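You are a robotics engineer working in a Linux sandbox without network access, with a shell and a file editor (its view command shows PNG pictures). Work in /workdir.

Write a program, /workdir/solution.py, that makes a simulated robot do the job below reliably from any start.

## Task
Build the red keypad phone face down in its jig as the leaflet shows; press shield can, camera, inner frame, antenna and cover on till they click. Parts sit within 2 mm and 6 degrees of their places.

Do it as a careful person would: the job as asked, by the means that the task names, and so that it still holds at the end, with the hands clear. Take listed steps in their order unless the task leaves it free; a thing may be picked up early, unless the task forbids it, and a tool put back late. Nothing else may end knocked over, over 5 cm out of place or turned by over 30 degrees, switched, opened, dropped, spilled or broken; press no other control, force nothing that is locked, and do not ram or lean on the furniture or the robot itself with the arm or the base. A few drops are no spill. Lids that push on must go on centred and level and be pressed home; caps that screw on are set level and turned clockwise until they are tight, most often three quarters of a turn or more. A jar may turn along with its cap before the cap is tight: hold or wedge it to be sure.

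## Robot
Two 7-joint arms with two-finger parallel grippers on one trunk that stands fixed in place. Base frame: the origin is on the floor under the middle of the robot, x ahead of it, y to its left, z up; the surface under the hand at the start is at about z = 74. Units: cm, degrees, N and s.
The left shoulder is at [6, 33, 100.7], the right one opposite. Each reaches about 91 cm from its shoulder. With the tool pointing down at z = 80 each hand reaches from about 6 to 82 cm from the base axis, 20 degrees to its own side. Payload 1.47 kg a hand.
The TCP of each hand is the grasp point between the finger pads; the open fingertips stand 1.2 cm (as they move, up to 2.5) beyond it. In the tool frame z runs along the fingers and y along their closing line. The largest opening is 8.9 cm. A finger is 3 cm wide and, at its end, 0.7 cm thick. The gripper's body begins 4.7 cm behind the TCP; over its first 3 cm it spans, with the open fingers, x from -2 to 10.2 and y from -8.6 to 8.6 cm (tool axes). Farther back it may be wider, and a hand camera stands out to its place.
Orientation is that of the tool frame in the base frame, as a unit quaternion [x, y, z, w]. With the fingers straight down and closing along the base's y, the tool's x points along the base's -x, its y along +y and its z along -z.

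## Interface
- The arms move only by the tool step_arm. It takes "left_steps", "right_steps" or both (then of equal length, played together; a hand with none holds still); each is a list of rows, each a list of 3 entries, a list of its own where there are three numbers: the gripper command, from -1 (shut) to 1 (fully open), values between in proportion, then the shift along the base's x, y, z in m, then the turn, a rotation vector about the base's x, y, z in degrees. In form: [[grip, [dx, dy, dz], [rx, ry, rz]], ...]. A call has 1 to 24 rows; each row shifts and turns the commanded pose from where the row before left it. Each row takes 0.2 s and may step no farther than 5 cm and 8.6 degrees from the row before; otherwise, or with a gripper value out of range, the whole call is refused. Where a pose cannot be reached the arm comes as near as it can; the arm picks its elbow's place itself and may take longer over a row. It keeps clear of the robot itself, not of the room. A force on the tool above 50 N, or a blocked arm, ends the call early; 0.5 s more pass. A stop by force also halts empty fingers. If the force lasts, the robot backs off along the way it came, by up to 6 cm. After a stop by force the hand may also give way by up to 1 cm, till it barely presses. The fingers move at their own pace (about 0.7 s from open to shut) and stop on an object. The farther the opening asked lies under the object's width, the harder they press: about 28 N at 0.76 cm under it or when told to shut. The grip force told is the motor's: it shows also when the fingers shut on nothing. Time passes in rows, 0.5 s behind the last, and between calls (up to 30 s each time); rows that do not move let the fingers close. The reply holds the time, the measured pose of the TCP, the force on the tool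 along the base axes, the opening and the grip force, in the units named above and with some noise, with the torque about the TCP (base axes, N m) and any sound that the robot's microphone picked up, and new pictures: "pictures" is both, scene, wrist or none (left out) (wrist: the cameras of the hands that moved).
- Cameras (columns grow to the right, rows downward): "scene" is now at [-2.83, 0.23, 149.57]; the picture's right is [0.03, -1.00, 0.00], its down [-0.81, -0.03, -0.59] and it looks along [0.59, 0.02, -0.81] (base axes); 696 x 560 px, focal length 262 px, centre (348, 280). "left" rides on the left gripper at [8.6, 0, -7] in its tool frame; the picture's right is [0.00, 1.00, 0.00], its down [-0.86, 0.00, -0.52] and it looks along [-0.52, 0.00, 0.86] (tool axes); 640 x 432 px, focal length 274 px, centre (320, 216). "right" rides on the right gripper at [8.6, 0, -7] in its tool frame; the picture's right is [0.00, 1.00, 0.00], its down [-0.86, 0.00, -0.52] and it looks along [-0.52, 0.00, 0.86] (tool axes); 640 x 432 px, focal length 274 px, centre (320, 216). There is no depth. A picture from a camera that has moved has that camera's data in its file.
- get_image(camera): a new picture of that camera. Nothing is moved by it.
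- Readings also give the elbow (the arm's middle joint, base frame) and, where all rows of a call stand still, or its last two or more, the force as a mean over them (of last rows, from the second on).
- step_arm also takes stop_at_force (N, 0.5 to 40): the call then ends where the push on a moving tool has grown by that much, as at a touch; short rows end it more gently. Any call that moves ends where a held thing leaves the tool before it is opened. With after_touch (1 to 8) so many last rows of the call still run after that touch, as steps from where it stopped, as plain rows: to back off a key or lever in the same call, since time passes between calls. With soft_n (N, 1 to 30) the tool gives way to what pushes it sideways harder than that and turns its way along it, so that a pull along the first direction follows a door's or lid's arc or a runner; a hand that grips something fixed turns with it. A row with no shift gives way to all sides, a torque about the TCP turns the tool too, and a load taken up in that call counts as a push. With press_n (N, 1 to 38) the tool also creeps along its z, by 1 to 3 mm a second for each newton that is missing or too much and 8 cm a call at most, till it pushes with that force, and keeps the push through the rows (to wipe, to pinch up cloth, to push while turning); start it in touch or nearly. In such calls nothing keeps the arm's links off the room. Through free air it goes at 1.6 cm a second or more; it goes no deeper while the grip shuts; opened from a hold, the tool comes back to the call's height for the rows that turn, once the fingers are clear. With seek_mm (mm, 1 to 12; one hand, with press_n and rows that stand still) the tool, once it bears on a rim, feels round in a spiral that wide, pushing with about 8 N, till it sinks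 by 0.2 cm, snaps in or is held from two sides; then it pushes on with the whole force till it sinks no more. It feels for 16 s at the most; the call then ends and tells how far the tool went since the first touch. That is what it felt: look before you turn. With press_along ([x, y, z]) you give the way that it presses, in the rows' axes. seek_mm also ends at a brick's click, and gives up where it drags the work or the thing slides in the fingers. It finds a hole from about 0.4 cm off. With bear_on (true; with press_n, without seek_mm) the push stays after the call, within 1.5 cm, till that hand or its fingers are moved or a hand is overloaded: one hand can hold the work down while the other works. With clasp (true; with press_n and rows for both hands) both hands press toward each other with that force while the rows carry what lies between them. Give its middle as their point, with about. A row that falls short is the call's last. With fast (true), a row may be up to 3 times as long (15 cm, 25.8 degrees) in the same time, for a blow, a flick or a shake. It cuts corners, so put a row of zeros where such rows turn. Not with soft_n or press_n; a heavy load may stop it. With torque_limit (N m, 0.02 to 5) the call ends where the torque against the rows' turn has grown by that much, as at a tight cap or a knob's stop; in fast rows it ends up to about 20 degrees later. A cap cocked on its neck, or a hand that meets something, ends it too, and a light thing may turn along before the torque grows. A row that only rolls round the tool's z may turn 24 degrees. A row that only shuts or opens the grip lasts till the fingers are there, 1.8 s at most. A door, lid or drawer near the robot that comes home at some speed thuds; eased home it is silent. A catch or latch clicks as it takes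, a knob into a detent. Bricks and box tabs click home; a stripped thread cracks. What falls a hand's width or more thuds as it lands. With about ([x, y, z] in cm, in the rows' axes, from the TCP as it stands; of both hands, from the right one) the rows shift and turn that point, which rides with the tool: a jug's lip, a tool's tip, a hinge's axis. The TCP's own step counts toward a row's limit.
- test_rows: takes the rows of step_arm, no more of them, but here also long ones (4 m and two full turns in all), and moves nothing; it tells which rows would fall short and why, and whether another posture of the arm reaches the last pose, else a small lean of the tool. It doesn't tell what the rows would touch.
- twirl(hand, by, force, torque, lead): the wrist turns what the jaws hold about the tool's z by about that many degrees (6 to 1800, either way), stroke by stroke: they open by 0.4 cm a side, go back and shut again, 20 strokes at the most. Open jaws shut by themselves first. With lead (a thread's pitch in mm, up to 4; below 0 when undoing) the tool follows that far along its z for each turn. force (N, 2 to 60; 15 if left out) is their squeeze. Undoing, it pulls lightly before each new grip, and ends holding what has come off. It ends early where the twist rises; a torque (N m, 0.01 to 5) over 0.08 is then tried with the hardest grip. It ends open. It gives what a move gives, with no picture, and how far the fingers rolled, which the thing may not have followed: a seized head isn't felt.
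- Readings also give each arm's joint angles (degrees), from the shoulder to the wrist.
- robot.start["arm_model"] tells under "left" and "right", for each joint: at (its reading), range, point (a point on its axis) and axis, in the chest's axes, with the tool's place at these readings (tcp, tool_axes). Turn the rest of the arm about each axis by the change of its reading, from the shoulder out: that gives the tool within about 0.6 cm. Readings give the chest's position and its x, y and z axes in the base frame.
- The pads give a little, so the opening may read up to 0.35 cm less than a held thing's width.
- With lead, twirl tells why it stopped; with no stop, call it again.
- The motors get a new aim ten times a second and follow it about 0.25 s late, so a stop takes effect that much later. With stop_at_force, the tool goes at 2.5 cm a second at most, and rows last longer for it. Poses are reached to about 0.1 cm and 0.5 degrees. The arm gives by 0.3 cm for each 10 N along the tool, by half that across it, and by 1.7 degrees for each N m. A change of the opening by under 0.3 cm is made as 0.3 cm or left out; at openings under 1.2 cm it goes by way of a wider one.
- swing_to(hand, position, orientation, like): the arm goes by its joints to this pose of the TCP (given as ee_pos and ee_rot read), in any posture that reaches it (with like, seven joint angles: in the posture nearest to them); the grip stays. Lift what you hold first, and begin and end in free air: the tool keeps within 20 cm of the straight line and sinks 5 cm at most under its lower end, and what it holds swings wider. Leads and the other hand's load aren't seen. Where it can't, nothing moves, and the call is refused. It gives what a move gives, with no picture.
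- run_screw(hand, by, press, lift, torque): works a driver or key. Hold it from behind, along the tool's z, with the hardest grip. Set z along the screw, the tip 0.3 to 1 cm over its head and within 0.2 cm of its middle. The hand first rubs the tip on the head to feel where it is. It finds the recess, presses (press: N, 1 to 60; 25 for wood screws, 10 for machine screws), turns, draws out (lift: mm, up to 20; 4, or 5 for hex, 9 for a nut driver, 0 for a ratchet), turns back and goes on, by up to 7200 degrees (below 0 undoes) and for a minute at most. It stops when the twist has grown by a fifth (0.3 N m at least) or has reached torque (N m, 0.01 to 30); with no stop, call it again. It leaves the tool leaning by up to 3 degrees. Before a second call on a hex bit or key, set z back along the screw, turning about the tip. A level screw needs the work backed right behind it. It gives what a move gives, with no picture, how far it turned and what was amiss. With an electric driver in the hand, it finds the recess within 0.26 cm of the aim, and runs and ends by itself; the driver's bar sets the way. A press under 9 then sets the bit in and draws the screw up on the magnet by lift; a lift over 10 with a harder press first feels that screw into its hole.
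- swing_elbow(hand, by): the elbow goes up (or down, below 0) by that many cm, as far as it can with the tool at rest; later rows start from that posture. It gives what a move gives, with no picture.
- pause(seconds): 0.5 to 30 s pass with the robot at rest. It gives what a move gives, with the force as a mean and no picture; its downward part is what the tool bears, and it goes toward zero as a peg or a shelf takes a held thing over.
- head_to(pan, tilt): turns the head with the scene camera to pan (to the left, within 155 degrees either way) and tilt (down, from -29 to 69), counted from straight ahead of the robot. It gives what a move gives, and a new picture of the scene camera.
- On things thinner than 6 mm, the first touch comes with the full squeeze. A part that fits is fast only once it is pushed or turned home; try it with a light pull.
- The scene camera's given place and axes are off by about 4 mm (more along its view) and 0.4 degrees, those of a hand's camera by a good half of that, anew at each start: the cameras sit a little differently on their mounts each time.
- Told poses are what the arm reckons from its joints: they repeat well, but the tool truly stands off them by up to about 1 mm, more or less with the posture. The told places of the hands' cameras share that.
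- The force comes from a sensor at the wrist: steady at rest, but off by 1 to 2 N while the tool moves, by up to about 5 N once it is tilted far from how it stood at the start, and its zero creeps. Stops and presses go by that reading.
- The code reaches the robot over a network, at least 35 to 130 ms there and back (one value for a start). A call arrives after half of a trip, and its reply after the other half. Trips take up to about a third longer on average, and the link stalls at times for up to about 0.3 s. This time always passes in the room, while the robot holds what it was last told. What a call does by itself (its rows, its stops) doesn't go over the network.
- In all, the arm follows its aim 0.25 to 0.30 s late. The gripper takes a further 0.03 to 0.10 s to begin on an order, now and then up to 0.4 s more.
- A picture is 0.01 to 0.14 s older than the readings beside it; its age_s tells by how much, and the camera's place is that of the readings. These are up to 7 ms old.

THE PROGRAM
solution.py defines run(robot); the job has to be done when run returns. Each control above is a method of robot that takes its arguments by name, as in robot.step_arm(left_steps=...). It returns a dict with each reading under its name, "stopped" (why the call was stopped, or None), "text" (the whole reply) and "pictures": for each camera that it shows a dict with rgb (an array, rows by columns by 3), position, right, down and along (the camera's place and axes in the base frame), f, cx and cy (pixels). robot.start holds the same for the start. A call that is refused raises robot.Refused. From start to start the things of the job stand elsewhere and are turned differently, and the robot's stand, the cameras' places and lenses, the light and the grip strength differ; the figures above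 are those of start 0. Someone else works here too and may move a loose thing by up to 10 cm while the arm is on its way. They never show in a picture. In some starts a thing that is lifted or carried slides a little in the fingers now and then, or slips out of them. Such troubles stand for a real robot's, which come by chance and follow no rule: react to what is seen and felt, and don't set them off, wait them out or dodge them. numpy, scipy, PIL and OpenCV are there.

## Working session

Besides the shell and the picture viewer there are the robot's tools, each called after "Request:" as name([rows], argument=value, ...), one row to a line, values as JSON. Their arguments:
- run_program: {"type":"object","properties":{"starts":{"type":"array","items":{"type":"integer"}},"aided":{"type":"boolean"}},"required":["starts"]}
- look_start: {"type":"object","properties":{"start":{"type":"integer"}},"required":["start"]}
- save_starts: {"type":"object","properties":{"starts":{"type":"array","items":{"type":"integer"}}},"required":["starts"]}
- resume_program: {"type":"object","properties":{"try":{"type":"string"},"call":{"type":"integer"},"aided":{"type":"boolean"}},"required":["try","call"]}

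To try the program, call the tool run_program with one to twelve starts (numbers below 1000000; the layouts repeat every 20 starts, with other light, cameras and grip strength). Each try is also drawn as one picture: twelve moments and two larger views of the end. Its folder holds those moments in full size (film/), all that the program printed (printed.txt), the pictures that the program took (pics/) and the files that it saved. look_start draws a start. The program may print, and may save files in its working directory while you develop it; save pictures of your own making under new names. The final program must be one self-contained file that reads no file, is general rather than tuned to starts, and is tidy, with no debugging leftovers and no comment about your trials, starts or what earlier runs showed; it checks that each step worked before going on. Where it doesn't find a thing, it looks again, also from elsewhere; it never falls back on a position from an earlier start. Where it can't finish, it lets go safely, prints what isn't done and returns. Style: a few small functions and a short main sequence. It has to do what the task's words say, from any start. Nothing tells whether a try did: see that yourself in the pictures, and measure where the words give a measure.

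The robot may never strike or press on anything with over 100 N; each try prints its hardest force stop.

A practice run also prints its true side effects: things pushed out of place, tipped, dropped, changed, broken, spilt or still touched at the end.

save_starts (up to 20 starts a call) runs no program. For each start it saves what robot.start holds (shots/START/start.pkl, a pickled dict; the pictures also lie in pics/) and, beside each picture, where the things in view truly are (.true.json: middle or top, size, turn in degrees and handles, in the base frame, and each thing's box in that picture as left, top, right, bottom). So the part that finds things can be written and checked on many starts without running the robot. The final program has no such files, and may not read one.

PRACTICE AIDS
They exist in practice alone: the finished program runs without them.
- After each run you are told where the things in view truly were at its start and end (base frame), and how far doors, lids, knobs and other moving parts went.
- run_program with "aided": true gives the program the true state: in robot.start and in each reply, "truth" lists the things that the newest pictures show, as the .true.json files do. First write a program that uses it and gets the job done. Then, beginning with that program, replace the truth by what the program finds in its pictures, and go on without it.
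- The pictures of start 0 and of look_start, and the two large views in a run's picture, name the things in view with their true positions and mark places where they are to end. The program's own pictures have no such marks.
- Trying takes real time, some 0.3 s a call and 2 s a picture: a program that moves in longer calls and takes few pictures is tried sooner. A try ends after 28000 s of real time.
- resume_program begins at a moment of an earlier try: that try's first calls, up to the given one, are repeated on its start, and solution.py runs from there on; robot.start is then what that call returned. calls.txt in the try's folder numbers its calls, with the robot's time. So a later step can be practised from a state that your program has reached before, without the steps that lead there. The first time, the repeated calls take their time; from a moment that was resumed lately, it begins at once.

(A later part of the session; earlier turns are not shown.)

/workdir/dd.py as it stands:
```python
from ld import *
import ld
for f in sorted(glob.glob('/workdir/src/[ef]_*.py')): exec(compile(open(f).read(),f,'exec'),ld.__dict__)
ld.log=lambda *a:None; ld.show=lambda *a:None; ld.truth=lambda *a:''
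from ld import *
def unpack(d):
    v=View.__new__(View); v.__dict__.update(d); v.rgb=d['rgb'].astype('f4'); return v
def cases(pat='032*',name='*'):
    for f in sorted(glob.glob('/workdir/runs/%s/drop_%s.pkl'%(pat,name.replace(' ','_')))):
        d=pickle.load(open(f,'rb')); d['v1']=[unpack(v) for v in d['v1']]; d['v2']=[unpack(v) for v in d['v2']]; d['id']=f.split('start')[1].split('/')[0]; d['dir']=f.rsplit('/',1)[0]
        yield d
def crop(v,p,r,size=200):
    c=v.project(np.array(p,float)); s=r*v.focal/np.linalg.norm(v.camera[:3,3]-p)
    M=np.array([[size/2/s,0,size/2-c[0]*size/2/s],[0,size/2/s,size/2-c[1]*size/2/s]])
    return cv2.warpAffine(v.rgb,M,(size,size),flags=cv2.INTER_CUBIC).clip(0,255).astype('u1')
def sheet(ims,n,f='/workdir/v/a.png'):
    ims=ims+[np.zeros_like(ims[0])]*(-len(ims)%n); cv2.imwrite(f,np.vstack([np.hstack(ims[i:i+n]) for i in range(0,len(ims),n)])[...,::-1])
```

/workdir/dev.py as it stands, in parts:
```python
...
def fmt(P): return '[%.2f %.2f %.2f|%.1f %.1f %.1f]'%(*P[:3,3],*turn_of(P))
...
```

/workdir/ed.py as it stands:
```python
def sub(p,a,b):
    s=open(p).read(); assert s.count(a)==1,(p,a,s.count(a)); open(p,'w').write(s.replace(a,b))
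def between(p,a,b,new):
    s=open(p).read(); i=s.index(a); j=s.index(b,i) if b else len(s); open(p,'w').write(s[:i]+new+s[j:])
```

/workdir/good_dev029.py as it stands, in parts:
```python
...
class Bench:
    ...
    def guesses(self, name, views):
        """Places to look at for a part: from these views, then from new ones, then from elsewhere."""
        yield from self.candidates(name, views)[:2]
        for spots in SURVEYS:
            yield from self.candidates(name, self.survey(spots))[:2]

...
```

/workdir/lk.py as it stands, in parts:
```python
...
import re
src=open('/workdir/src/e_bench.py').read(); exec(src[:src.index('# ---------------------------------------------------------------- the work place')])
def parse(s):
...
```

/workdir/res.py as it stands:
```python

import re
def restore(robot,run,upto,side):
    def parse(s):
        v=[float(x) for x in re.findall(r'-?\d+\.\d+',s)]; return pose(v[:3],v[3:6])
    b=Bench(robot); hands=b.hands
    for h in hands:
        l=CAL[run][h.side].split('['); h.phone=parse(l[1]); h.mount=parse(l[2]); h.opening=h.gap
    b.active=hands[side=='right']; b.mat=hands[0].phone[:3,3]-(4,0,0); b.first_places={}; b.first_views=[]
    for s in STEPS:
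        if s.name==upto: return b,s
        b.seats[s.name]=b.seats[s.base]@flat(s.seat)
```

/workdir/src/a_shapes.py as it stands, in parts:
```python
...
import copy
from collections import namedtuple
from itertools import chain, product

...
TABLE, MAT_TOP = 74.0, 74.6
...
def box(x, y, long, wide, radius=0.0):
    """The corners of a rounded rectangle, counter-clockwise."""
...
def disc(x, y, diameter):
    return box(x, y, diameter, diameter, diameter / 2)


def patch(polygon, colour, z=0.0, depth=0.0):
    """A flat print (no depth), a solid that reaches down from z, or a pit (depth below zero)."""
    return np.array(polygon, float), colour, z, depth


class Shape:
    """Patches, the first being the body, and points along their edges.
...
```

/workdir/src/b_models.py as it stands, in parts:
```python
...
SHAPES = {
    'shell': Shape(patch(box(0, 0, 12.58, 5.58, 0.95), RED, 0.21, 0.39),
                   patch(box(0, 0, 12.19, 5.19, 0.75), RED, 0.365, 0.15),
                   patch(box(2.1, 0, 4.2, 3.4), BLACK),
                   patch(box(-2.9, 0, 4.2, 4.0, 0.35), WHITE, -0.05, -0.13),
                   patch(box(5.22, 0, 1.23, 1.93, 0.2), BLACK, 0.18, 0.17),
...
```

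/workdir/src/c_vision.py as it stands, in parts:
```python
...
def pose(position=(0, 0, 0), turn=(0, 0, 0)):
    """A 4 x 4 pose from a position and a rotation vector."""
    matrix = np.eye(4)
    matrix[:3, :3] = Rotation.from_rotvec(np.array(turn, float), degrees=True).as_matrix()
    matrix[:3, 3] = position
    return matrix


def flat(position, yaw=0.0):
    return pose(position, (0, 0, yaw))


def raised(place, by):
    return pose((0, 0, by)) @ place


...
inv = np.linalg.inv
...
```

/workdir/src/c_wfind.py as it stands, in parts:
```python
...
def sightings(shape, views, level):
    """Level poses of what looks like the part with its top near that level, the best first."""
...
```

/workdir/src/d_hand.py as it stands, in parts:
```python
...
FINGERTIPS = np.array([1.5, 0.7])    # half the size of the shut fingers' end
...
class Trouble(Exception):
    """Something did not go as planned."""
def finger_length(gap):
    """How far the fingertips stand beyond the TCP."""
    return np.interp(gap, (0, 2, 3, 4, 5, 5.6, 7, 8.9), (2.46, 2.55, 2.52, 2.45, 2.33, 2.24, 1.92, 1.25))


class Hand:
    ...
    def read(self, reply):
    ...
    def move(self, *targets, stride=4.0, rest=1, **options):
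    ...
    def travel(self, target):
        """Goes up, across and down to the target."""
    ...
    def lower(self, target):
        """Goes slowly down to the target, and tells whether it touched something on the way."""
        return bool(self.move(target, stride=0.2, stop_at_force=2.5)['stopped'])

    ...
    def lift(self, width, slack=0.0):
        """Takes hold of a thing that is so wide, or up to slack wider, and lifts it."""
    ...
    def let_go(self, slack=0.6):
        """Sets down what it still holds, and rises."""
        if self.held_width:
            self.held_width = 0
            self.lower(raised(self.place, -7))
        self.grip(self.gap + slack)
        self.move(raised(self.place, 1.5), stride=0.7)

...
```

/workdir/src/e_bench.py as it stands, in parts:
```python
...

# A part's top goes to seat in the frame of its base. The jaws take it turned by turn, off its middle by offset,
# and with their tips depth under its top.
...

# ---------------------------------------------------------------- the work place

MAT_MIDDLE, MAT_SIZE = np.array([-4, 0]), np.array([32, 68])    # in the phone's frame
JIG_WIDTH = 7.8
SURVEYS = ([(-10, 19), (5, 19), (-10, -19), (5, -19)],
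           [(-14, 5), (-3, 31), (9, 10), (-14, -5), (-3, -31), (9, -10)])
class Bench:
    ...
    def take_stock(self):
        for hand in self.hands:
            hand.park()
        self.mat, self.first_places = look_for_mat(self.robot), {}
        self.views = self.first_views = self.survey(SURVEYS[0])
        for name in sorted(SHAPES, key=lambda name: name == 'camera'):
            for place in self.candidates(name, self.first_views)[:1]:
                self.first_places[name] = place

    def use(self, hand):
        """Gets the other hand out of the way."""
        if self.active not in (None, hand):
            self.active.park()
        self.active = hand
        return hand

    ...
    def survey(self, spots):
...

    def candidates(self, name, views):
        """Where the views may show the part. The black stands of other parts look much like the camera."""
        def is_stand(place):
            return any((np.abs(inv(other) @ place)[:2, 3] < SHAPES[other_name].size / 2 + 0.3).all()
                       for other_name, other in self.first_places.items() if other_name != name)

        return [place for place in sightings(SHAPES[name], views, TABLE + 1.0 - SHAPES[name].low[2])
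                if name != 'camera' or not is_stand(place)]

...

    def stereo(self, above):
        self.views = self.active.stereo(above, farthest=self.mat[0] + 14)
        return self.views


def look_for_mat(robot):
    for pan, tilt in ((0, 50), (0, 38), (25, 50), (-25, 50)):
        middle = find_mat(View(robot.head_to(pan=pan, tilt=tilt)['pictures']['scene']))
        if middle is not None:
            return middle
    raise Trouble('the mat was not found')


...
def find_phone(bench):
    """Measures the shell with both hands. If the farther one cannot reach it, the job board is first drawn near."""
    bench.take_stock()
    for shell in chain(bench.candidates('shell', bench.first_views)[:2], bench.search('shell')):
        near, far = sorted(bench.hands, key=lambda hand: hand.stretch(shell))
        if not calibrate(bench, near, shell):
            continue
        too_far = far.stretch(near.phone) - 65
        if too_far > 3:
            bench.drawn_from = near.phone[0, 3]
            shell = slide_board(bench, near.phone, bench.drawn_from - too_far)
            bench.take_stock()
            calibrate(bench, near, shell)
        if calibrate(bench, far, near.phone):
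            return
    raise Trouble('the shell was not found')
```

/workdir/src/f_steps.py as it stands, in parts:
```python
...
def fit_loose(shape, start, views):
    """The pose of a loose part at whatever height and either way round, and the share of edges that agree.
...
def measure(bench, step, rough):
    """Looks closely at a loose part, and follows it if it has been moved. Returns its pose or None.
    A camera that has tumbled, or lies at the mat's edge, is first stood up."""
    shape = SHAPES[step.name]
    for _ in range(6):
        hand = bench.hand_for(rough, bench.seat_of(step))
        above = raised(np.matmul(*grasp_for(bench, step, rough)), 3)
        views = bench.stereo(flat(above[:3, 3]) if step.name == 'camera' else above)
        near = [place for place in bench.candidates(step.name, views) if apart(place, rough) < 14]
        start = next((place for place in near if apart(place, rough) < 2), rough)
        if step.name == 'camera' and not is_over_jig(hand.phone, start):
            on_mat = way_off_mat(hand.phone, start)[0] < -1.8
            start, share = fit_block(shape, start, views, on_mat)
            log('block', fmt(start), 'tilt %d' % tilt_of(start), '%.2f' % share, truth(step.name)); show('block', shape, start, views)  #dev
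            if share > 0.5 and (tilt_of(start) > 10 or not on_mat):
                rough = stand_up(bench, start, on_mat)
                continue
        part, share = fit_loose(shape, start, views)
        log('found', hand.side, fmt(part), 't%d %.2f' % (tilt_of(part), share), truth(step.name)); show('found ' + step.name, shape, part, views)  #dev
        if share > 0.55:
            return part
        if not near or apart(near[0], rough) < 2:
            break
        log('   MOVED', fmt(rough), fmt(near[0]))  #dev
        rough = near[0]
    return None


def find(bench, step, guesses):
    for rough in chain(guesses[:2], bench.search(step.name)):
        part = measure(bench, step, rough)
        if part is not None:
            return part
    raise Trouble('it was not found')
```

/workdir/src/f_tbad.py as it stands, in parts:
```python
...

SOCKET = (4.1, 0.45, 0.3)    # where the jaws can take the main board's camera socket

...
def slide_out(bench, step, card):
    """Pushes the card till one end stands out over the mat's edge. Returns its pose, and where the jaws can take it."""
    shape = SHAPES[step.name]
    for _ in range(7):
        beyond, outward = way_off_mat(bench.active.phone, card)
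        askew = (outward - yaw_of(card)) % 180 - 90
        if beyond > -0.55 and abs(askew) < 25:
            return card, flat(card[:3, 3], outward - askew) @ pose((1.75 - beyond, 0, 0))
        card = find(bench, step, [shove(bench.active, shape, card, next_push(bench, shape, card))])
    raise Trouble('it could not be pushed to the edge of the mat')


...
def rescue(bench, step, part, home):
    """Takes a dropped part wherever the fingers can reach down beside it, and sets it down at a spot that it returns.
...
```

```bash
cd /workdir && grep -v " cal \|lay at\| gap \|found" runs/057_start2/log.txt | cut -c1-100
```

```text
  71 h -0.03529452701491209
  84 TURN shield can right -0.04 180 yaw 180.0 [ 0.04  1.4  -0.2 ]
  86 h -0.03529452701491209
  92 shield can the fingers missed it
  96 TURN shield can right 9.00 180 yaw -169.0 [ 0.04  2.   -0.2 ]
  98 h -0.045294527014903
 111 TURN shield can right -0.05 90 yaw -180.0 [0.  0.  0.8]
 113 h -0.03529452701491209
 126 TURN shield can right -0.04 0 yaw 179.0 [ 0.1  0.9 -0.2]
 160 h 0.003967625607884884
 173 TURN loudspeaker right 0.00 90 yaw -179.0 [-0.16 -0.    0.55]
 175 h -0.026032374392116253
 188 TURN loudspeaker right -0.03 180 yaw -169.0 [-0.06  0.8  -0.25]
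 190 h -0.03603237439212137
 203 TURN loudspeaker right -0.04 180 yaw -168.0 [ 0.   -1.2  -0.25]
 205 h -0.026032374392116253
 211 loudspeaker the fingers missed it
 215 TURN loudspeaker right 9.00 180 yaw -168.0 [ 0.   -1.4  -0.25]
 254 h -0.030419408717662577
 267 TURN antenna left -0.03 90 yaw -180.0 [ 0.04 -0.   -0.03]
 269 h -0.010419408717666556
 282 TURN antenna left -0.01 180 yaw -180.0 [-0.06 -0.2  -0.23]
 284 h -0.0004194087176614403
 297 TURN antenna left -0.00 90 yaw 180.0 [ 0.1  -0.1  -0.03]
 299 h -0.02041940871765746
 312 TURN antenna left -0.02 0 yaw 179.0 [ 0.   -0.2  -0.23]
 352 h 0.00165494816201317
 365 TURN motor right 0.00 90 yaw 28.0 [ 0.04 -0.   -0.3 ]
 367 h -0.01834505183798285
 380 TURN motor right -0.02 180 yaw 85.0 [ 0.14  0.1  -0.3 ]
 382 h -0.008345051837991946
 395 TURN motor right -0.01 90 yaw -149.0 [-0.1  0.2 -0.3]
 397 h -0.01834505183798285
 410 TURN motor right -0.02 0 yaw -95.0 [ 0.   0.2 -0.3]
```

```bash
cd /workdir && cat > e1.py <<'EOF'
from ed import *
import glob,re
p='src/e_bench.py'
between(p,"# A part's top goes to seat","\n\n# ---------------------------------------------------------------- the work place",'''
class Step:
    """A part's top goes to seat in the frame of its base. The jaws take it turned by turn,
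    off its middle by offset, and with their tips depth under its top."""

    def __init__(self, name, base, seat, depth, turn=0, offset=(0, 0), clicks=False):
        self.name, self.shape, self.base, self.seat, self.clicks = name, SHAPES[name], base, seat, clicks
        self.depth, self.turn, self.offset = depth, turn, offset


STEPS = [Step('keymat', 'shell', (-2.9, 0, 0.27), 0.45),
         Step('screen', 'shell', (2.1, 0, 0.32), 0.45, turn=90),
         Step('earpiece', 'shell', (5.22, 0, 0.39), 0.42),
         Step('main board', 'shell', (0, 0, 0.52), 0.48),
         Step('shield can', 'main board', (-3.8, 0, 0.3), 0.42, clicks=True),
         Step('camera', 'main board', (4.1, 0, 0.59), 0.44, clicks=True),
         Step('sim card', 'main board', (0.8, 0, 0.07), 0.45),
         Step('motor', 'main board', (3.9, -1.7, 0.61), 0.45, turn=90, offset=(0, -0.6)),
         Step('inner frame', 'main board', (0, 0, 0.49), 0.42, clicks=True),
         Step('antenna', 'inner frame', (5.36, -0.36, 0.46), 0.45, clicks=True),
         Step('loudspeaker', 'inner frame', (-4.4, 0.4, 0.45), 0.42),
         Step('battery', 'inner frame', (-0.03, 0, 0.52), 0.42),
         Step('cover', 'inner frame', (0, 0, 0.73), 0.8, clicks=True)]
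''')
sub(p,'''        for name in sorted(SHAPES, key=lambda name: name == 'camera'):
            for place in self.candidates(name, self.first_views)[:1]:
                self.first_places[name] = place
''','''        self.stands = [(shape, place) for name, shape in SHAPES.items() if name != 'camera'
                       for place in self.candidates(shape, self.views)[:1]]
''')
sub(p,"self.mat, self.first_places = look_for_mat(self.robot), {}","self.mat = look_for_mat(self.robot)")
between(p,"    def candidates(","    def stereo(",'''    def candidates(self, shape, views):
        """Where the views may show the part. The black stands of other parts look much like the camera."""
        def is_stand(place):
            return any((np.abs(inv(stand) @ place)[:2, 3] < other.size / 2 + 0.3).all() for other, stand in self.stands)

        return [place for place in sightings(shape, views, TABLE + 1.0 - shape.low[2])
                if shape is not SHAPES['camera'] or not is_stand(place)]

    def search(self, shape):
        """Places to look at for a part: from new views, then from elsewhere."""
        for spots in SURVEYS:
            yield from self.candidates(shape, self.survey(spots))[:2]

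''')
sub(p,"bench.candidates('shell', bench.first_views)[:2], bench.search('shell')","bench.candidates(SHAPES['shell'], bench.views)[:2], bench.search(SHAPES['shell'])")
for f in glob.glob('src/*.py'):
    s=open(f).read()
    s=s.replace('SHAPES[step.name]','step.shape').replace('candidates(step.name','candidates(step.shape').replace('search(step.name','search(step.shape').replace('from collections import namedtuple\n','')
    open(f,'w').write(s)
sub('res.py','b.first_places={}','b.stands=[]')
p='src/f_tbad.py'
open(p,'a').write('''

def tumbled(step):
    """The step as it is for a small part that lies on its plain back or flank, with its length along x."""
    (short, long), high, colour = sorted(step.shape.size), -step.shape.low[2], step.shape.patches[0][1]
    back = box(0, 0, long, short, 0.1) if step.shape.symmetry else disc(0, 0, long)
    for outline, depth, symmetry in ((back, high, step.shape.symmetry and 180), (box(0, 0, long, high), short, 180)):
        lying = copy.copy(step)
        lying.shape, lying.turn = Shape(patch(outline, colour, 0, depth), symmetry=symmetry), 90
        yield lying


def roll_over(hand, shape, part):
    """Gives a part that lies along x a quarter turn, by a corner of the fingers, as the hand leans from far over to back."""
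    def corner_at(x, z, lean):
        return (flat((*part[:2, 3], MAT_TOP), 90 * hand.sign) @ pose((x, 0, z), (0, lean, 0))
                @ pose((-FINGERTIPS[0], 0, finger_length(shape.size[0]))))

    hand.opening = shape.size[0] + 1.2
    hand.travel(corner_at(-0.25, 2.5, 66))
    hand.lower(corner_at(-0.25, -0.3, 66))
    hand.move(raised(hand.place, 0.05))
    hand.lift(shape.size[0], slack=0.3)
    hand.travel(corner_at(-shape.low[2] / 2, 3, -27))
    hand.let_go(slack=1.2)


def turn_up(bench, step):
    """Finds a part that has tumbled, and rolls it over at a free spot until its top shows. Returns its pose or None."""
    views = bench.views + bench.survey(SURVEYS[0])
    for lying in tumbled(step):
        for rough in bench.candidates(lying.shape, views)[:1]:
            part = measure(bench, lying, rough)
            if part is None:
                continue
            spot, hand = rescue(bench, lying, part, part), bench.active
            for _ in range(6):
                roll_over(bench.use(hand), lying.shape, spot)
''')
EOF
python e1.py; grep -n "def measure(" -B1 -A38 src/f_steps.py | tail -12; cat ld.py | head -20
```

```text
84-            break
85-        log('   MOVED', fmt(rough), fmt(near[0]))  #dev
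86-        rough = near[0]
87-    return None
88-
89-
90-def find(bench, step, guesses):
91-    for rough in chain(guesses[:2], bench.search(step.shape)):
92-        part = measure(bench, step, rough)
93-        if part is not None:
94-            return part
95-    raise Trouble('it was not found')
import glob,json,pickle,copy
for f in sorted(glob.glob('/workdir/src/[abcd]_*.py')): exec(compile(open(f).read(),f,'exec'))
d=open('/workdir/dv.py').read(); exec(d[d.index('np.set_print'):d.index('def tip')])
def fmt(P): return '%s turn %s'%(P[:3,3],turn_of(P).round(2))
CAM=np.eye(4); CAM[:3,3]=(-8.6,0,7); CAM[:3,:3]=np.c_[(0,1,0),(.857,0,.515),(.515,0,-.857)]
def picture(f):
    p=json.load(open(f)); p['rgb']=cv2.imread(f[:-5]+'.png')[...,::-1]; return p
def blinds(place,gap):
    tip, half = finger_length(gap), gap / 2
    b = [(place, np.array([-3, -9, 4.5]), np.array([3, 9, 20]))]
    for side in (place, place @ flat((0, 0, 0), 180)):
        b += [(side, np.array([-1.6, half - 0.1, -tip - 0.1]), np.array([1.6, half + 0.9, 3])),
                   (side, np.array([-1.6, half, 1.5 - tip]), np.array([1.6, half + 1.6, 6])),
                   (side, np.array([-1.8, half - 1, 4 - tip]), np.array([1.8, 9, 6]))]
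    return b
def view(f,gap=8.9,mount=np.eye(4)):
    v=View(picture(f),mount); v.hand=v.told@inv(CAM); v.blinds=blinds(v.hand,gap); v.file=f; return v
def files(run,side): return [f for f in sorted(glob.glob(f'/workdir/runs/{run}/pics/*_{side}.json')) if not f.split('/')[-1].startswith('000')]
```

```bash
cd /workdir && cat > e1.py <<'EOF'
from ed import *
p='src/f_tbad.py'
between(p,'def turn_up(',None,'''def turn_up(bench, step, views):
    """Looks for a part that has tumbled, and rolls it over at a free spot until its top shows. Returns its pose."""
    for lying in tumbled(step):
        for rough in bench.candidates(lying.shape, views)[:1]:
            part = measure(bench, lying, rough)
            if part is not None:
                spot, hand = rescue(bench, lying, part, part), bench.active
                for _ in range(4):
                    roll_over(bench.use(hand), lying.shape, spot)
                    part = measure(bench, step, spot)
                    if part is not None:
                        return part
    raise Trouble('it was not found')
''')
sub('src/f_steps.py','''    for rough in chain(guesses[:2], bench.search(step.shape)):
        part = measure(bench, step, rough)
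        if part is not None:
            return part
    raise Trouble('it was not found')
''','''    """The part's pose: at one of the guesses, somewhere else, or after turning it the right way up."""
    views = bench.views
    for rough in chain(guesses[:2], bench.search(step.shape)):
        part = measure(bench, step, rough)
        if part is not None:
            return part
    if step.name not in TUMBLERS:
        raise Trouble('it was not found')
    return turn_up(bench, step, views + bench.survey(SURVEYS[0]))
''')
sub(p,"SOCKET = (","TUMBLERS = ('earpiece', 'shield can', 'motor', 'antenna', 'loudspeaker')\nSOCKET = (")
EOF
python e1.py; cat > t21.py <<'EOF'
from dd import *
S={s.name:s for s in STEPS}
for d in cases():
    t=d['truth']
    if t and t['tilt']>60 and d['name'] in TUMBLERS:
        step=S[d['name']]; c=np.array(t['centre']); print(d['name'],d['id'],t['tilt'],c)
        for k,st in enumerate([step]+list(tumbled(step))):
            sh=st.shape; lv=TABLE+1-sh.low[2]
            a=sightings(sh,d['v1'],lv); b=sightings(sh,d['v2'],lv)
            dist=lambda L:[round(float(np.linalg.norm(p[:2,3]-c[:2])),1) for p in L[:3]]
            s=next((p for p in b if np.linalg.norm(p[:2,3]-c[:2])<2),None)
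            out=''
            if s is not None: p,sh_=fit_loose(sh,s,d['v2']); out='%s %.2f'%(fmt(p),sh_)
            others=[round(fit_loose(sh,p,d['v2'])[1],2) for p in b[:2] if np.linalg.norm(p[:2,3]-c[:2])>2]
            print('  ',k,dist(a),dist(b),out,others)
EOF
OPENBLAS_NUM_THREADS=1 python t21.py
```

```text
loudspeaker 0 142 [ 52.4 -14.4  75.4]
   0 [2.0, 6.5, 5.3] [9.9, 5.5, 2.3]  [np.float64(0.26), np.float64(0.27)]
   1 [3.9, 7.0] [3.7, 6.7]  [np.float64(0.36), np.float64(0.5)]
   2 [11.1, 7.7, 11.3] [10.9, 7.1, 10.7]  [np.float64(0.79), np.float64(0.71)]
motor 0 90 [ 52.9 -13.9  74.9]
   0 [] [4.7]  [np.float64(0.34)]
   1 [0.3, 5.5, 11.5] [0.4, 11.6, 10.3] [ 52.956 -13.841  75.145] turn [ 5.59  4.96 -2.49] 0.86 [np.float64(0.75)]
   2 [0.3, 4.7, 10.0] [0.4] [ 53.013 -13.794  75.154] turn [ 0.25  8.12 -2.43] 0.78 []
motor 2 90 [ 48.  -13.3  74.9]
   0 [] []  []
   1 [0.3, 16.6, 15.9] [0.5] [ 47.57  -13.311  75.505] turn [ -4.55 -35.82  -1.  ] 0.51 []
   2 [0.3, 16.6, 2.3] [0.5, 3.3] [ 48.018 -13.369  75.255] turn [0.   0.   1.07] 0.75 [np.float64(0.32)]
antenna 3 180 [53.   1.1 74.8]
   0 [0.4] [0.4] [52.772  1.363 74.675] turn [ 2.96 56.26 -1.85] 0.42 []
   1 [0.4] [0.4] [52.944  1.289 75.071] turn [ 0.    0.   86.34] 0.98 []
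   2 [0.4, 7.0] [0.6, 7.1] [52.156  1.13  76.424] turn [ 0.   0.  86.3] 0.82 [np.float64(0.68)]
antenna 4 180 [52.7  6.8 74.8]
   0 [0.3] [0.5] [51.812  6.628 75.553] turn [ 0.    0.   -0.14] 0.27 []
   1 [0.3] [0.5] [52.748  6.728 74.993] turn [ 0.    0.   90.95] 1.00 []
   2 [0.5, 6.6] [0.8] [52.811  6.806 73.98 ] turn [ 0.    0.   89.85] 0.87 []
motor 5 180 [ 61.1 -10.5  74.9]
   0 [] []  []
   1 [0.2, 8.5] [0.3, 2.2, 9.0] [ 61.016 -10.594  75.417] turn [40.34 -5.74 -0.67] 0.66 [np.float64(0.46)]
   2 [0.2, 8.9, 8.4] [0.3, 2.2, 3.8] [ 61.42  -10.481  75.001] turn [26.17  8.49 -1.56] 0.64 [np.float64(0.43)]
loudspeaker 7 180 [44.2 -2.1 74.8]
   0 [4.9, 15.5, 0.6] [4.8, 12.3]  [np.float64(0.17), np.float64(0.14)]
   1 [0.4] [0.5, 4.1] [44.155 -2.117 74.904] turn [0. 0. 0.] 0.82 [np.float64(0.56)]
   2 [11.6, 7.4, 2.4] [2.4, 6.9, 6.6] [43.676 -1.343 75.178] turn [-50.33   9.16   7.38] 0.33 [np.float64(0.65), np.float64(0.72)]
shield can 7 180 [46.5 -6.2 74.7]
   0 [0.3] [0.4] [46.5   -6.206 74.638] turn [  -0.     -0.   -179.44] 0.82 []
   1 [0.3, 17.0] [0.5] [46.568 -6.203 74.748] turn [ 0.    0.   90.15] 0.81 []
   2 [6.9, 8.3, 5.7] [4.7, 9.6, 5.9]  [np.float64(0.35), np.float64(0.72)]
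```

```bash
cd /workdir && ls && wc -l src/*.py && cat build.py
```

```text
build.py
cal0.py
cal1.py
cal_l.npy
cal_r.npy
cal_tmp.py
chaos.py
chaos2.py
cs.py
d2.pkl
dd.py
dev.py
dl.py
dv.py
e1.py
ed.py
exp1.py
exp10.py
exp11.py
exp12.py
exp2.py
exp3.py
exp4.py
exp5.py
exp6.py
exp7.py
exp8.py
exp9.py
expA.py
expB.py
expC.py
expD.py
expE.py
expF.py
expG.py
exp_tmp.py
expc.py
expd.py
good_dev029.py
good_dev048.py
ld.py
lg.py
lib0.py
lk.py
mkres.py
mo.py
o0.txt
o1.txt
og.py
og2.py
pics
plan.py
poses2.pkl
ref.py
ref2.py
ref3.py
res.py
runs
shots
sm.py
solution.py
src
src_old014
src_old016
src_old029
src_old036
src_old048
st.py
start0
t1.py
t10.py
t11.py
t12.py
t13.py
t14.py
t15.py
t16.py
t17.py
t18.py
t19.py
t2.py
t20.py
t21.py
t3.py
t4.py
t5.py
t6.py
t7.py
t8.py
t9.py
tb.py
truth.py
v
vw.py
   89 src/a_shapes.py
   53 src/b_models.py
  180 src/c_vision.py
  146 src/c_wfind.py
  177 src/d_hand.py
  155 src/e_bench.py
   99 src/f_steps.py
  242 src/f_tbad.py
  103 src/f_tput.py
   78 src/g_main.py
 1322 total
import sys,glob,re
src=''.join(open(f).read() for f in sorted(glob.glob('/workdir/src/[a-%s]_*.py'%(sys.argv[1]))))
if len(sys.argv)>2:
    d=open('/workdir/dv.py').read(); src+='\n'+d[d.index('def overlay'):d.index('def grid')]
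    for f in sys.argv[2:]: src+=open(f).read()
else:
    src=''.join(l for l in src.splitlines(True) if not l.rstrip().endswith('#dev')).replace(' @ ERR(step)','')
open('/workdir/solution.py','w').write(src)
```

```bash
cd /workdir && cat src/a_shapes.py src/b_models.py src/c_vision.py
```

```text
"""Builds the red keypad phone in its jig.

Every part is described by its outline and print. Template matching finds a part, and fitting the
description's edges to pictures of a hand camera measures it. Lengths are in cm, angles in degrees.
A part's own frame has x towards the phone's earpiece end, y to the left and z = 0 in its top face.
"""
import copy
from itertools import chain, product

import cv2
import numpy as np
from numpy.lib.stride_tricks import sliding_window_view
from scipy.ndimage import map_coordinates
from scipy.spatial.transform import Rotation

TABLE, MAT_TOP = 74.0, 74.6

# ---------------------------------------------------------------- what the parts look like

MAT, WHITE, BLACK = (100, 145, 185), (220, 215, 200), (35, 35, 35)
RED, GREEN, BLUE = (175, 40, 38), (35, 105, 55), (50, 85, 170)
GOLD, YELLOW, ORANGE = (205, 170, 70), (235, 195, 45), (220, 120, 40)
GREY, SILVER, CREAM = (100, 100, 100), (180, 180, 180), (240, 200, 120)


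def box(x, y, long, wide, radius=0.0):
    """The corners of a rounded rectangle, counter-clockwise."""
    arc = np.linspace(0, np.pi / 2, 7 if radius else 1)
    corners = []
    for k, sign in enumerate(((1, 1), (-1, 1), (-1, -1), (1, -1))):
        middle = np.array([x, y]) + np.array(sign) * (np.array([long, wide]) / 2 - radius)
        corners.append(middle + radius * np.c_[np.cos(arc + k * np.pi / 2), np.sin(arc + k * np.pi / 2)])
    return np.vstack(corners)


def disc(x, y, diameter):
    return box(x, y, diameter, diameter, diameter / 2)


def patch(polygon, colour, z=0.0, depth=0.0):
    """A flat print (no depth), a solid that reaches down from z, or a pit (depth below zero)."""
    return np.array(polygon, float), colour, z, depth


class Shape:
    """Patches, the first being the body, and points along their edges.
    Turned by symmetry degrees it is the same again; 0 means round."""

    def __init__(self, *patches, symmetry=360):
        self.patches, self.symmetry = patches, symmetry
        self.size = np.ptp(patches[0][0], axis=0)
        self.low = np.r_[-self.size / 2, patches[0][2] - patches[0][3]]
        self.high = np.r_[self.size / 2, max(z for _, _, z, _ in patches)]
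        self.is_thin = self.low[2] > -0.1
        self.crest = max(z for polygon, _, z, _ in patches if (polygon.min(0) * polygon.max(0) < 0).all())
        spacing = np.clip(self.size.max() / 50, 0.06, 0.14)
        rows = []
        for index, (polygon, colour, z, depth) in enumerate(patches):
            points, normals = along_edges(polygon, spacing)
            tone = np.zeros((len(points), 3))
            if not depth:
                tone = self.colour_at(points + 0.03 * normals) - self.colour_at(points - 0.03 * normals)
            ones = np.ones(len(points))
            rows.append(np.c_[points, z * ones, normals * (-1 if depth < 0 else 1), abs(depth) * ones, tone, index * ones])
        rows = np.vstack(rows)
        rows = rows[(rows[:, 5] > 0) | rows[:, 6:9].any(axis=1)]
        self.points, self.normals = rows[:, :3], np.c_[rows[:, 3:5], np.zeros(len(rows))]
        self.depths, self.index = rows[:, 5], rows[:, 9]
        self.tones = rows[:, 6:9] / np.maximum(np.linalg.norm(rows[:, 6:9], axis=1, keepdims=True), 1)

    def colour_at(self, points):
        colours = np.tile(np.array(MAT, float), (len(points), 1))
        for polygon, colour, _, _ in self.patches:
            inside = [cv2.pointPolygonTest(polygon.astype('f4'), tuple(p), False) > 0 for p in points]
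            colours[inside] = colour
        return colours


def along_edges(polygon, spacing):
    """Evenly spaced points on a polygon and their outward normals."""
    sides = np.roll(polygon, -1, axis=0) - polygon
    lengths = np.linalg.norm(sides, axis=1)
    ends = np.cumsum(lengths)
    count = max(8, 4 * round(ends[-1] / spacing / 4))
    at = (np.arange(count) + 0.5) * ends[-1] / count
    side = np.searchsorted(ends, at)
    tangents = sides[side] / lengths[side, None]
    return polygon[side] + tangents * (at - ends[side] + lengths[side])[:, None], tangents[:, ::-1] * (1, -1)



PIN_HOLES = ((5.3, 1.8), (-5.6, -1.5))
SHAPES = {
    'shell': Shape(patch(box(0, 0, 12.58, 5.58, 0.95), RED, 0.21, 0.39),
                   patch(box(0, 0, 12.19, 5.19, 0.75), RED, 0.365, 0.15),
                   patch(box(2.1, 0, 4.2, 3.4), BLACK),
                   patch(box(-2.9, 0, 4.2, 4.0, 0.35), WHITE, -0.05, -0.13),
                   patch(box(5.22, 0, 1.23, 1.93, 0.2), BLACK, 0.18, 0.17),
                   patch(box(5.22, 0, 0.98, 1.68, 0.1), RED, 0.18, -0.17)),
    'keymat': Shape(patch(box(0, 0, 4.58, 4.48, 0.2), WHITE, 0, 0.3),
                    patch(disc(1.49, 0, 1.26), BLACK), patch(disc(1.49, 0, 0.81), WHITE),
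                    *[patch(disc(0.37 - 0.69 * i, 1.25 * j, 0.365), GREY) for i in range(4) for j in (-1, 0, 1)]),
    'screen': Shape(patch(box(0, 0, 4.6, 3.8, 0.1), WHITE, -0.02, 0.3),
                    patch(box(0, 0, 4.3, 3.5), SILVER),
                    patch(box(-1.325, 0, 1.64, 1.97), ORANGE), patch(box(-0.905, 0, 0.44, 1.26), BLACK)),
    'earpiece': Shape(patch(box(0, 0, 0.89, 1.59, 0.25), GOLD, -0.025, 0.335), patch(box(0, 0, 0.5, 1.0), BLACK),
                      symmetry=180),
    'main board': Shape(patch(box(0, 0, 12.0, 5.0, 0.65), GREEN, 0, 0.08),
                        patch(box(0.8, 0, 1.5, 2.5), BLACK),
                        *[patch(box(0.8 + i, 0.5 * j, 0.32, 0.26), GOLD) for i in (-0.3, 0.3) for j in (-1, 0, 1)],
                        patch(box(-1.55, 0.95, 0.9, 0.9), BLACK, 0.09, 0.09),
                        patch(box(-1.5, -0.9, 0.6, 1.0), BLACK, 0.09, 0.09),
                        patch(box(3.9, -1.7, 1.78, 0.99, 0.15), BLACK, 0.22, 0.21),
                        patch(box(-3.8, 0, 2.3, 3.1), GOLD),
                        patch(box(-3.85, 0.55, 1.1, 1.1), BLACK, 0.09, 0.09),
                        patch(box(-3.85, -0.65, 0.9, 0.7), BLACK, 0.09, 0.09)),
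    'shield can': Shape(patch(box(0, 0, 2.2, 3.0, 0.1), SILVER, 0, 0.3),
                        *[patch(disc(0.1 + 0.5 * i, 0.5 * j, 0.28), GREY) for i in (-1, 0, 1) for j in range(-2, 3)]),
    'camera': Shape(patch(box(0, 0, 1.185, 1.185, 0.05), BLACK, 0, 0.57), patch(disc(0, 0, 0.9), BLACK, 0.28, 0.27),
                    symmetry=90),
    'sim card': Shape(patch([(0.75, 1.25), (-0.75, 1.25), (-0.75, -0.95), (-0.45, -1.25), (0.75, -1.25)],
                            YELLOW, 0, 0.02),
                      patch([(0, -1.0), (0.45, -0.25), (0.15, -0.25), (0.15, 0.88), (-0.15, 0.88),
                             (-0.15, -0.25), (-0.45, -0.25)], BLACK)),
    'motor': Shape(patch(box(0, 0, 1.5, 0.7, 0.12), BLUE, -0.08, 0.52), patch(box(0, 0, 1.0, 0.36), WHITE),
                   symmetry=180),
    'inner frame': Shape(patch(box(0, 0, 12.1, 5.1, 0.7), GREY, 0, 0.47),
                         patch(box(4.1, 0, 1.3, 1.3, 0.1), MAT, 0, -0.01),
                         patch(box(3.9, -1.7, 1.65, 0.86, 0.1), MAT, 0, -0.01),
                         patch(box(0.8, 0, 1.2, 2.2, 0.1), MAT, 0, -0.01),
                         patch(box(2.35, -0.8, 0.3, 1.4), GOLD),
                         *[patch(disc(x, y, 0.34), BLACK) for x, y in PIN_HOLES]),
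    'antenna': Shape(patch(box(0, 0, 0.8, 2.58, 0.05), ORANGE, -0.02, 0.41),
                     *[patch(box(x, 0, 0.1, 2.2), CREAM) for x in (-0.19, 0, 0.19)], symmetry=180),
    'loudspeaker': Shape(patch(disc(0, 0, 1.92), SILVER, 0, 0.45),
                         patch(disc(0, 0, 1.5), BLACK), patch(disc(0, 0, 0.6), SILVER), symmetry=0),
    'battery': Shape(patch(box(0, 0, 5.18, 3.58, 0.2), WHITE, -0.02, 0.46),
                     patch(box(1.985, 0, 1.0, 3.4), ORANGE),
                     *[patch(box(2.063, y, 0.55, 0.28), CREAM) for y in (-0.34, -0.75, -1.16)]),
    'cover': Shape(patch(box(0, 0, 12.58, 5.58, 0.95), RED, -0.04, 1.48),
                   patch(box(4.1, 0, 1.6, 1.6, 0.7), BLACK)),
}

# ---------------------------------------------------------------- poses and pictures


def pose(position=(0, 0, 0), turn=(0, 0, 0)):
    """A 4 x 4 pose from a position and a rotation vector."""
    matrix = np.eye(4)
    matrix[:3, :3] = Rotation.from_rotvec(np.array(turn, float), degrees=True).as_matrix()
    matrix[:3, 3] = position
    return matrix


def flat(position, yaw=0.0):
    return pose(position, (0, 0, yaw))


def raised(place, by):
    return pose((0, 0, by)) @ place


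def at_least(place, height):
    return raised(place, max(0, height - place[2, 3]))


def apart(one, other):
    return np.linalg.norm((one - other)[:2, 3])


def apply(matrix, points):
    return points @ matrix[:3, :3].T + matrix[:3, 3]


def turn_of(matrix):
    return Rotation.from_matrix(matrix[:3, :3]).as_rotvec(degrees=True)


def yaw_of(matrix):
    return np.degrees(np.arctan2(matrix[1, 0], matrix[0, 0]))


def tilt_of(matrix):
    return np.degrees(np.arccos(np.clip(matrix[2, 2], -1, 1)))


inv = np.linalg.inv


class View:
    """A picture, its camera's pose, and boxes (pose, low corner, high corner) that block the sight."""

    def __init__(self, picture, mount=np.eye(4), blinds=(), hand=None):
        self.rgb = cv2.GaussianBlur(picture['rgb'].astype('f4'), (0, 0), 0.6)
        self.told = pose(picture['position'])
        self.told[:3, :3] = Rotation.from_matrix(np.c_[picture['right'], picture['down'], picture['along']]).as_matrix()
        self.camera = self.told @ mount
        self.focal, self.centre = picture['f'], np.array([picture['cx'], picture['cy']]) - 0.5
        self.blinds, self.hand = list(blinds), hand

    def behind(self, things):
        """The same view, with these shapes at their places blocking the sight as well."""
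        view = copy.copy(self)
        view.blinds = self.blinds + [(place, shape.low - 0.1, shape.high + 0.1) for shape, place in things]
        return view

    def from_hand(self):
        """The same view in the frame of the hand that took it."""
        view, back = copy.copy(self), inv(self.hand)
        view.camera, view.blinds = back @ self.camera, [(back @ place, *box) for place, *box in self.blinds]
        return view

    def project(self, points, camera=None):
        local = apply(inv(self.camera if camera is None else camera), points)
        return self.focal * local[..., :2] / np.maximum(local[..., 2:], 1e-3) + self.centre

    def sees(self, points):
        pixels = self.project(points)
        seen = ((pixels > 3) & (pixels < np.array(self.rgb.shape[1::-1]) - 4)).all(axis=-1)
        for frame, low, high in self.blinds:
            eye = apply(inv(frame), self.camera[:3, 3])
            ray = apply(inv(frame), points) - eye + 1e-9
            one, other = (np.moveaxis((corner - eye) / ray, -1, 0).copy() for corner in (low, high))
            enters, leaves = np.minimum(one, other).max(axis=0), np.maximum(one, other).min(axis=0)
            seen &= (enters > leaves) | (enters > 1) | (leaves < 0)
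        return seen

    def sample(self, pixels, blur=0):
        pixels = pixels.astype('f4')
        rgb = cv2.GaussianBlur(self.rgb, (0, 0), blur) if blur else self.rgb
        return cv2.remap(rgb, pixels[..., 0], pixels[..., 1], cv2.INTER_LINEAR, borderMode=cv2.BORDER_REPLICATE)


def visible_edges(shape, place, view):
    """The edge points that a view shows: in the part's frame, as pixels, their normals there, their numbers."""
    eye = apply(inv(place), view.camera[:3, 3])
    points = shape.points.copy()
    wall_shows = ((eye - points) * shape.normals).sum(axis=1) > 0
    points[:, 2] -= shape.depths * wall_shows
    numbers = np.flatnonzero(view.sees(apply(place, points)))
    points = points[numbers]
    pixels = view.project(apply(place, points))
    tangents = view.project(apply(place, points + 0.01 * np.cross((0, 0, 1), shape.normals[numbers]))) - pixels
    normals = tangents[:, ::-1] * (-1, 1) / np.linalg.norm(tangents, axis=1, keepdims=True)
    return points, pixels, normals, numbers


def edge_strength(view, pixels, normals, tones):
    """How fast the colour changes along the normals: in the print's sense, or in any for an outline."""
    change = view.sample(pixels + 0.7 * normals[:, None]) - view.sample(pixels - 0.7 * normals[:, None])
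    printed = tones.any(axis=1)[:, None]
    return np.where(printed, np.einsum('ijk,ik->ij', change, tones), np.linalg.norm(change, axis=2))


def best_shift(shape, place, view, span):
    """The shift in pixels, up to span, that lays the part's edges best on those of the picture."""
    _, pixels, normals, numbers = visible_edges(shape, place, view)
    if len(pixels) < 10 or not span:
        return np.zeros(2)
    shifts = np.mgrid[-span:span + 1, -span:span + 1].reshape(2, -1).T
    strength = edge_strength(view, pixels[:, None] + shifts, normals, shape.tones[numbers])
    return shifts[np.tanh(np.maximum(strength, 0) / 40).sum(axis=0).argmax()]


def match_edges(shape, place, view, reach, span=0):
    """Pairs edge points with the nearest strong edges of the picture, up to reach pixels off."""
    points, pixels, normals, numbers = visible_edges(shape, place, view)
    if not len(points):
        return points, pixels, normals, np.zeros(0), numbers
    pixels = pixels + best_shift(shape, place, view, span)
    offsets = np.arange(-reach - 0.5, reach + 0.6, 0.5)
    strength = edge_strength(view, pixels[:, None] + offsets[:, None] * normals[:, None], normals, shape.tones[numbers])
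    before, here, after = strength[:, :-2], strength[:, 1:-1], strength[:, 2:]
    peaks = np.where((here > before) & (here >= after), here * np.exp(-(offsets[1:-1] / reach) ** 2), 0)
    best = np.arange(len(points)), peaks.argmax(axis=1)
    bend = np.minimum(before[best] - 2 * here[best] + after[best], -1e-6)
    shift = offsets[1:-1][best[1]] + 0.25 * np.clip((before[best] - after[best]) / bend, -1, 1)
    weights = np.clip((here[best] - 6) / 24, 0, 1) * (peaks[best] > 0)
    return points, pixels + shift[:, None] * normals, normals, weights, numbers


def fit(shape, guess, views, spread, mount_spread=(0,) * 6, span=0):
    """Fits a pose to the views. spread tells how far it may lie from the guess (3 shifts, 3 turns, in
    the part's axes), mount_spread how far the camera may sit from where the views have it.
    Returns the pose, the share of edge points (or of the print's) that agree, and the change to the camera."""
    spread = np.r_[spread, mount_spread, [0.008] * 3 * len(views)]
    free = np.flatnonzero(spread)

    def unpack(values):
        full = np.zeros(len(spread))
        full[free] = values * spread[free]
        mount = pose(full[6:9], full[9:12])
        cameras = [pose(shake) @ camera @ mount for shake, camera in zip(full[12:].reshape(-1, 3), told)]
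        return guess @ pose(full[:3], full[3:6]), cameras, mount

    def misses(values):
        place, cameras, _ = unpack(values)
        return np.concatenate([((view.project(apply(place, points), camera) - targets) * normals).sum(axis=1)
                               for view, camera, (points, targets, normals, _, _) in zip(views, cameras, matches)])

    told = [view.camera for view in views]
    values = np.zeros(len(free))
    for reach, span in ((3, span), (3, 0), (2, 0), (1.5, 0), (1.5, 0)):
        place, cameras, _ = unpack(values)
        for view, camera in zip(views, cameras):
            view.camera = camera
        matches = [match_edges(shape, place, view, reach, span) for view in views]
        strengths = np.concatenate([match[3] for match in matches])
        miss = misses(values)
        slopes = np.array([misses(values + step) - miss for step in 1e-3 * np.eye(len(free))]).T / 1e-3
        step = np.zeros(len(free))
        for width in (4 * span + 0.25 * reach,) + (0.25 * reach,) * 4:
            weights = strengths / (1 + ((miss + slopes @ step) / width) ** 2) / 0.6 ** 2
            step = -np.linalg.solve(slopes.T * weights @ slopes + np.eye(len(free)), slopes.T * weights @ miss + values)
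        values = values + step
    for view, camera in zip(views, told):
        view.camera = camera
    agree = (strengths > 0.1) & (np.abs(misses(values)) < 0.7)
    printed = agree[shape.tones[np.concatenate([match[4] for match in matches])].any(axis=1)]
    place, _, mount = unpack(values)
    return place, min(agree.sum() / max(len(agree), 20), (printed.sum() + 10) / (len(printed) + 10)), mount
```

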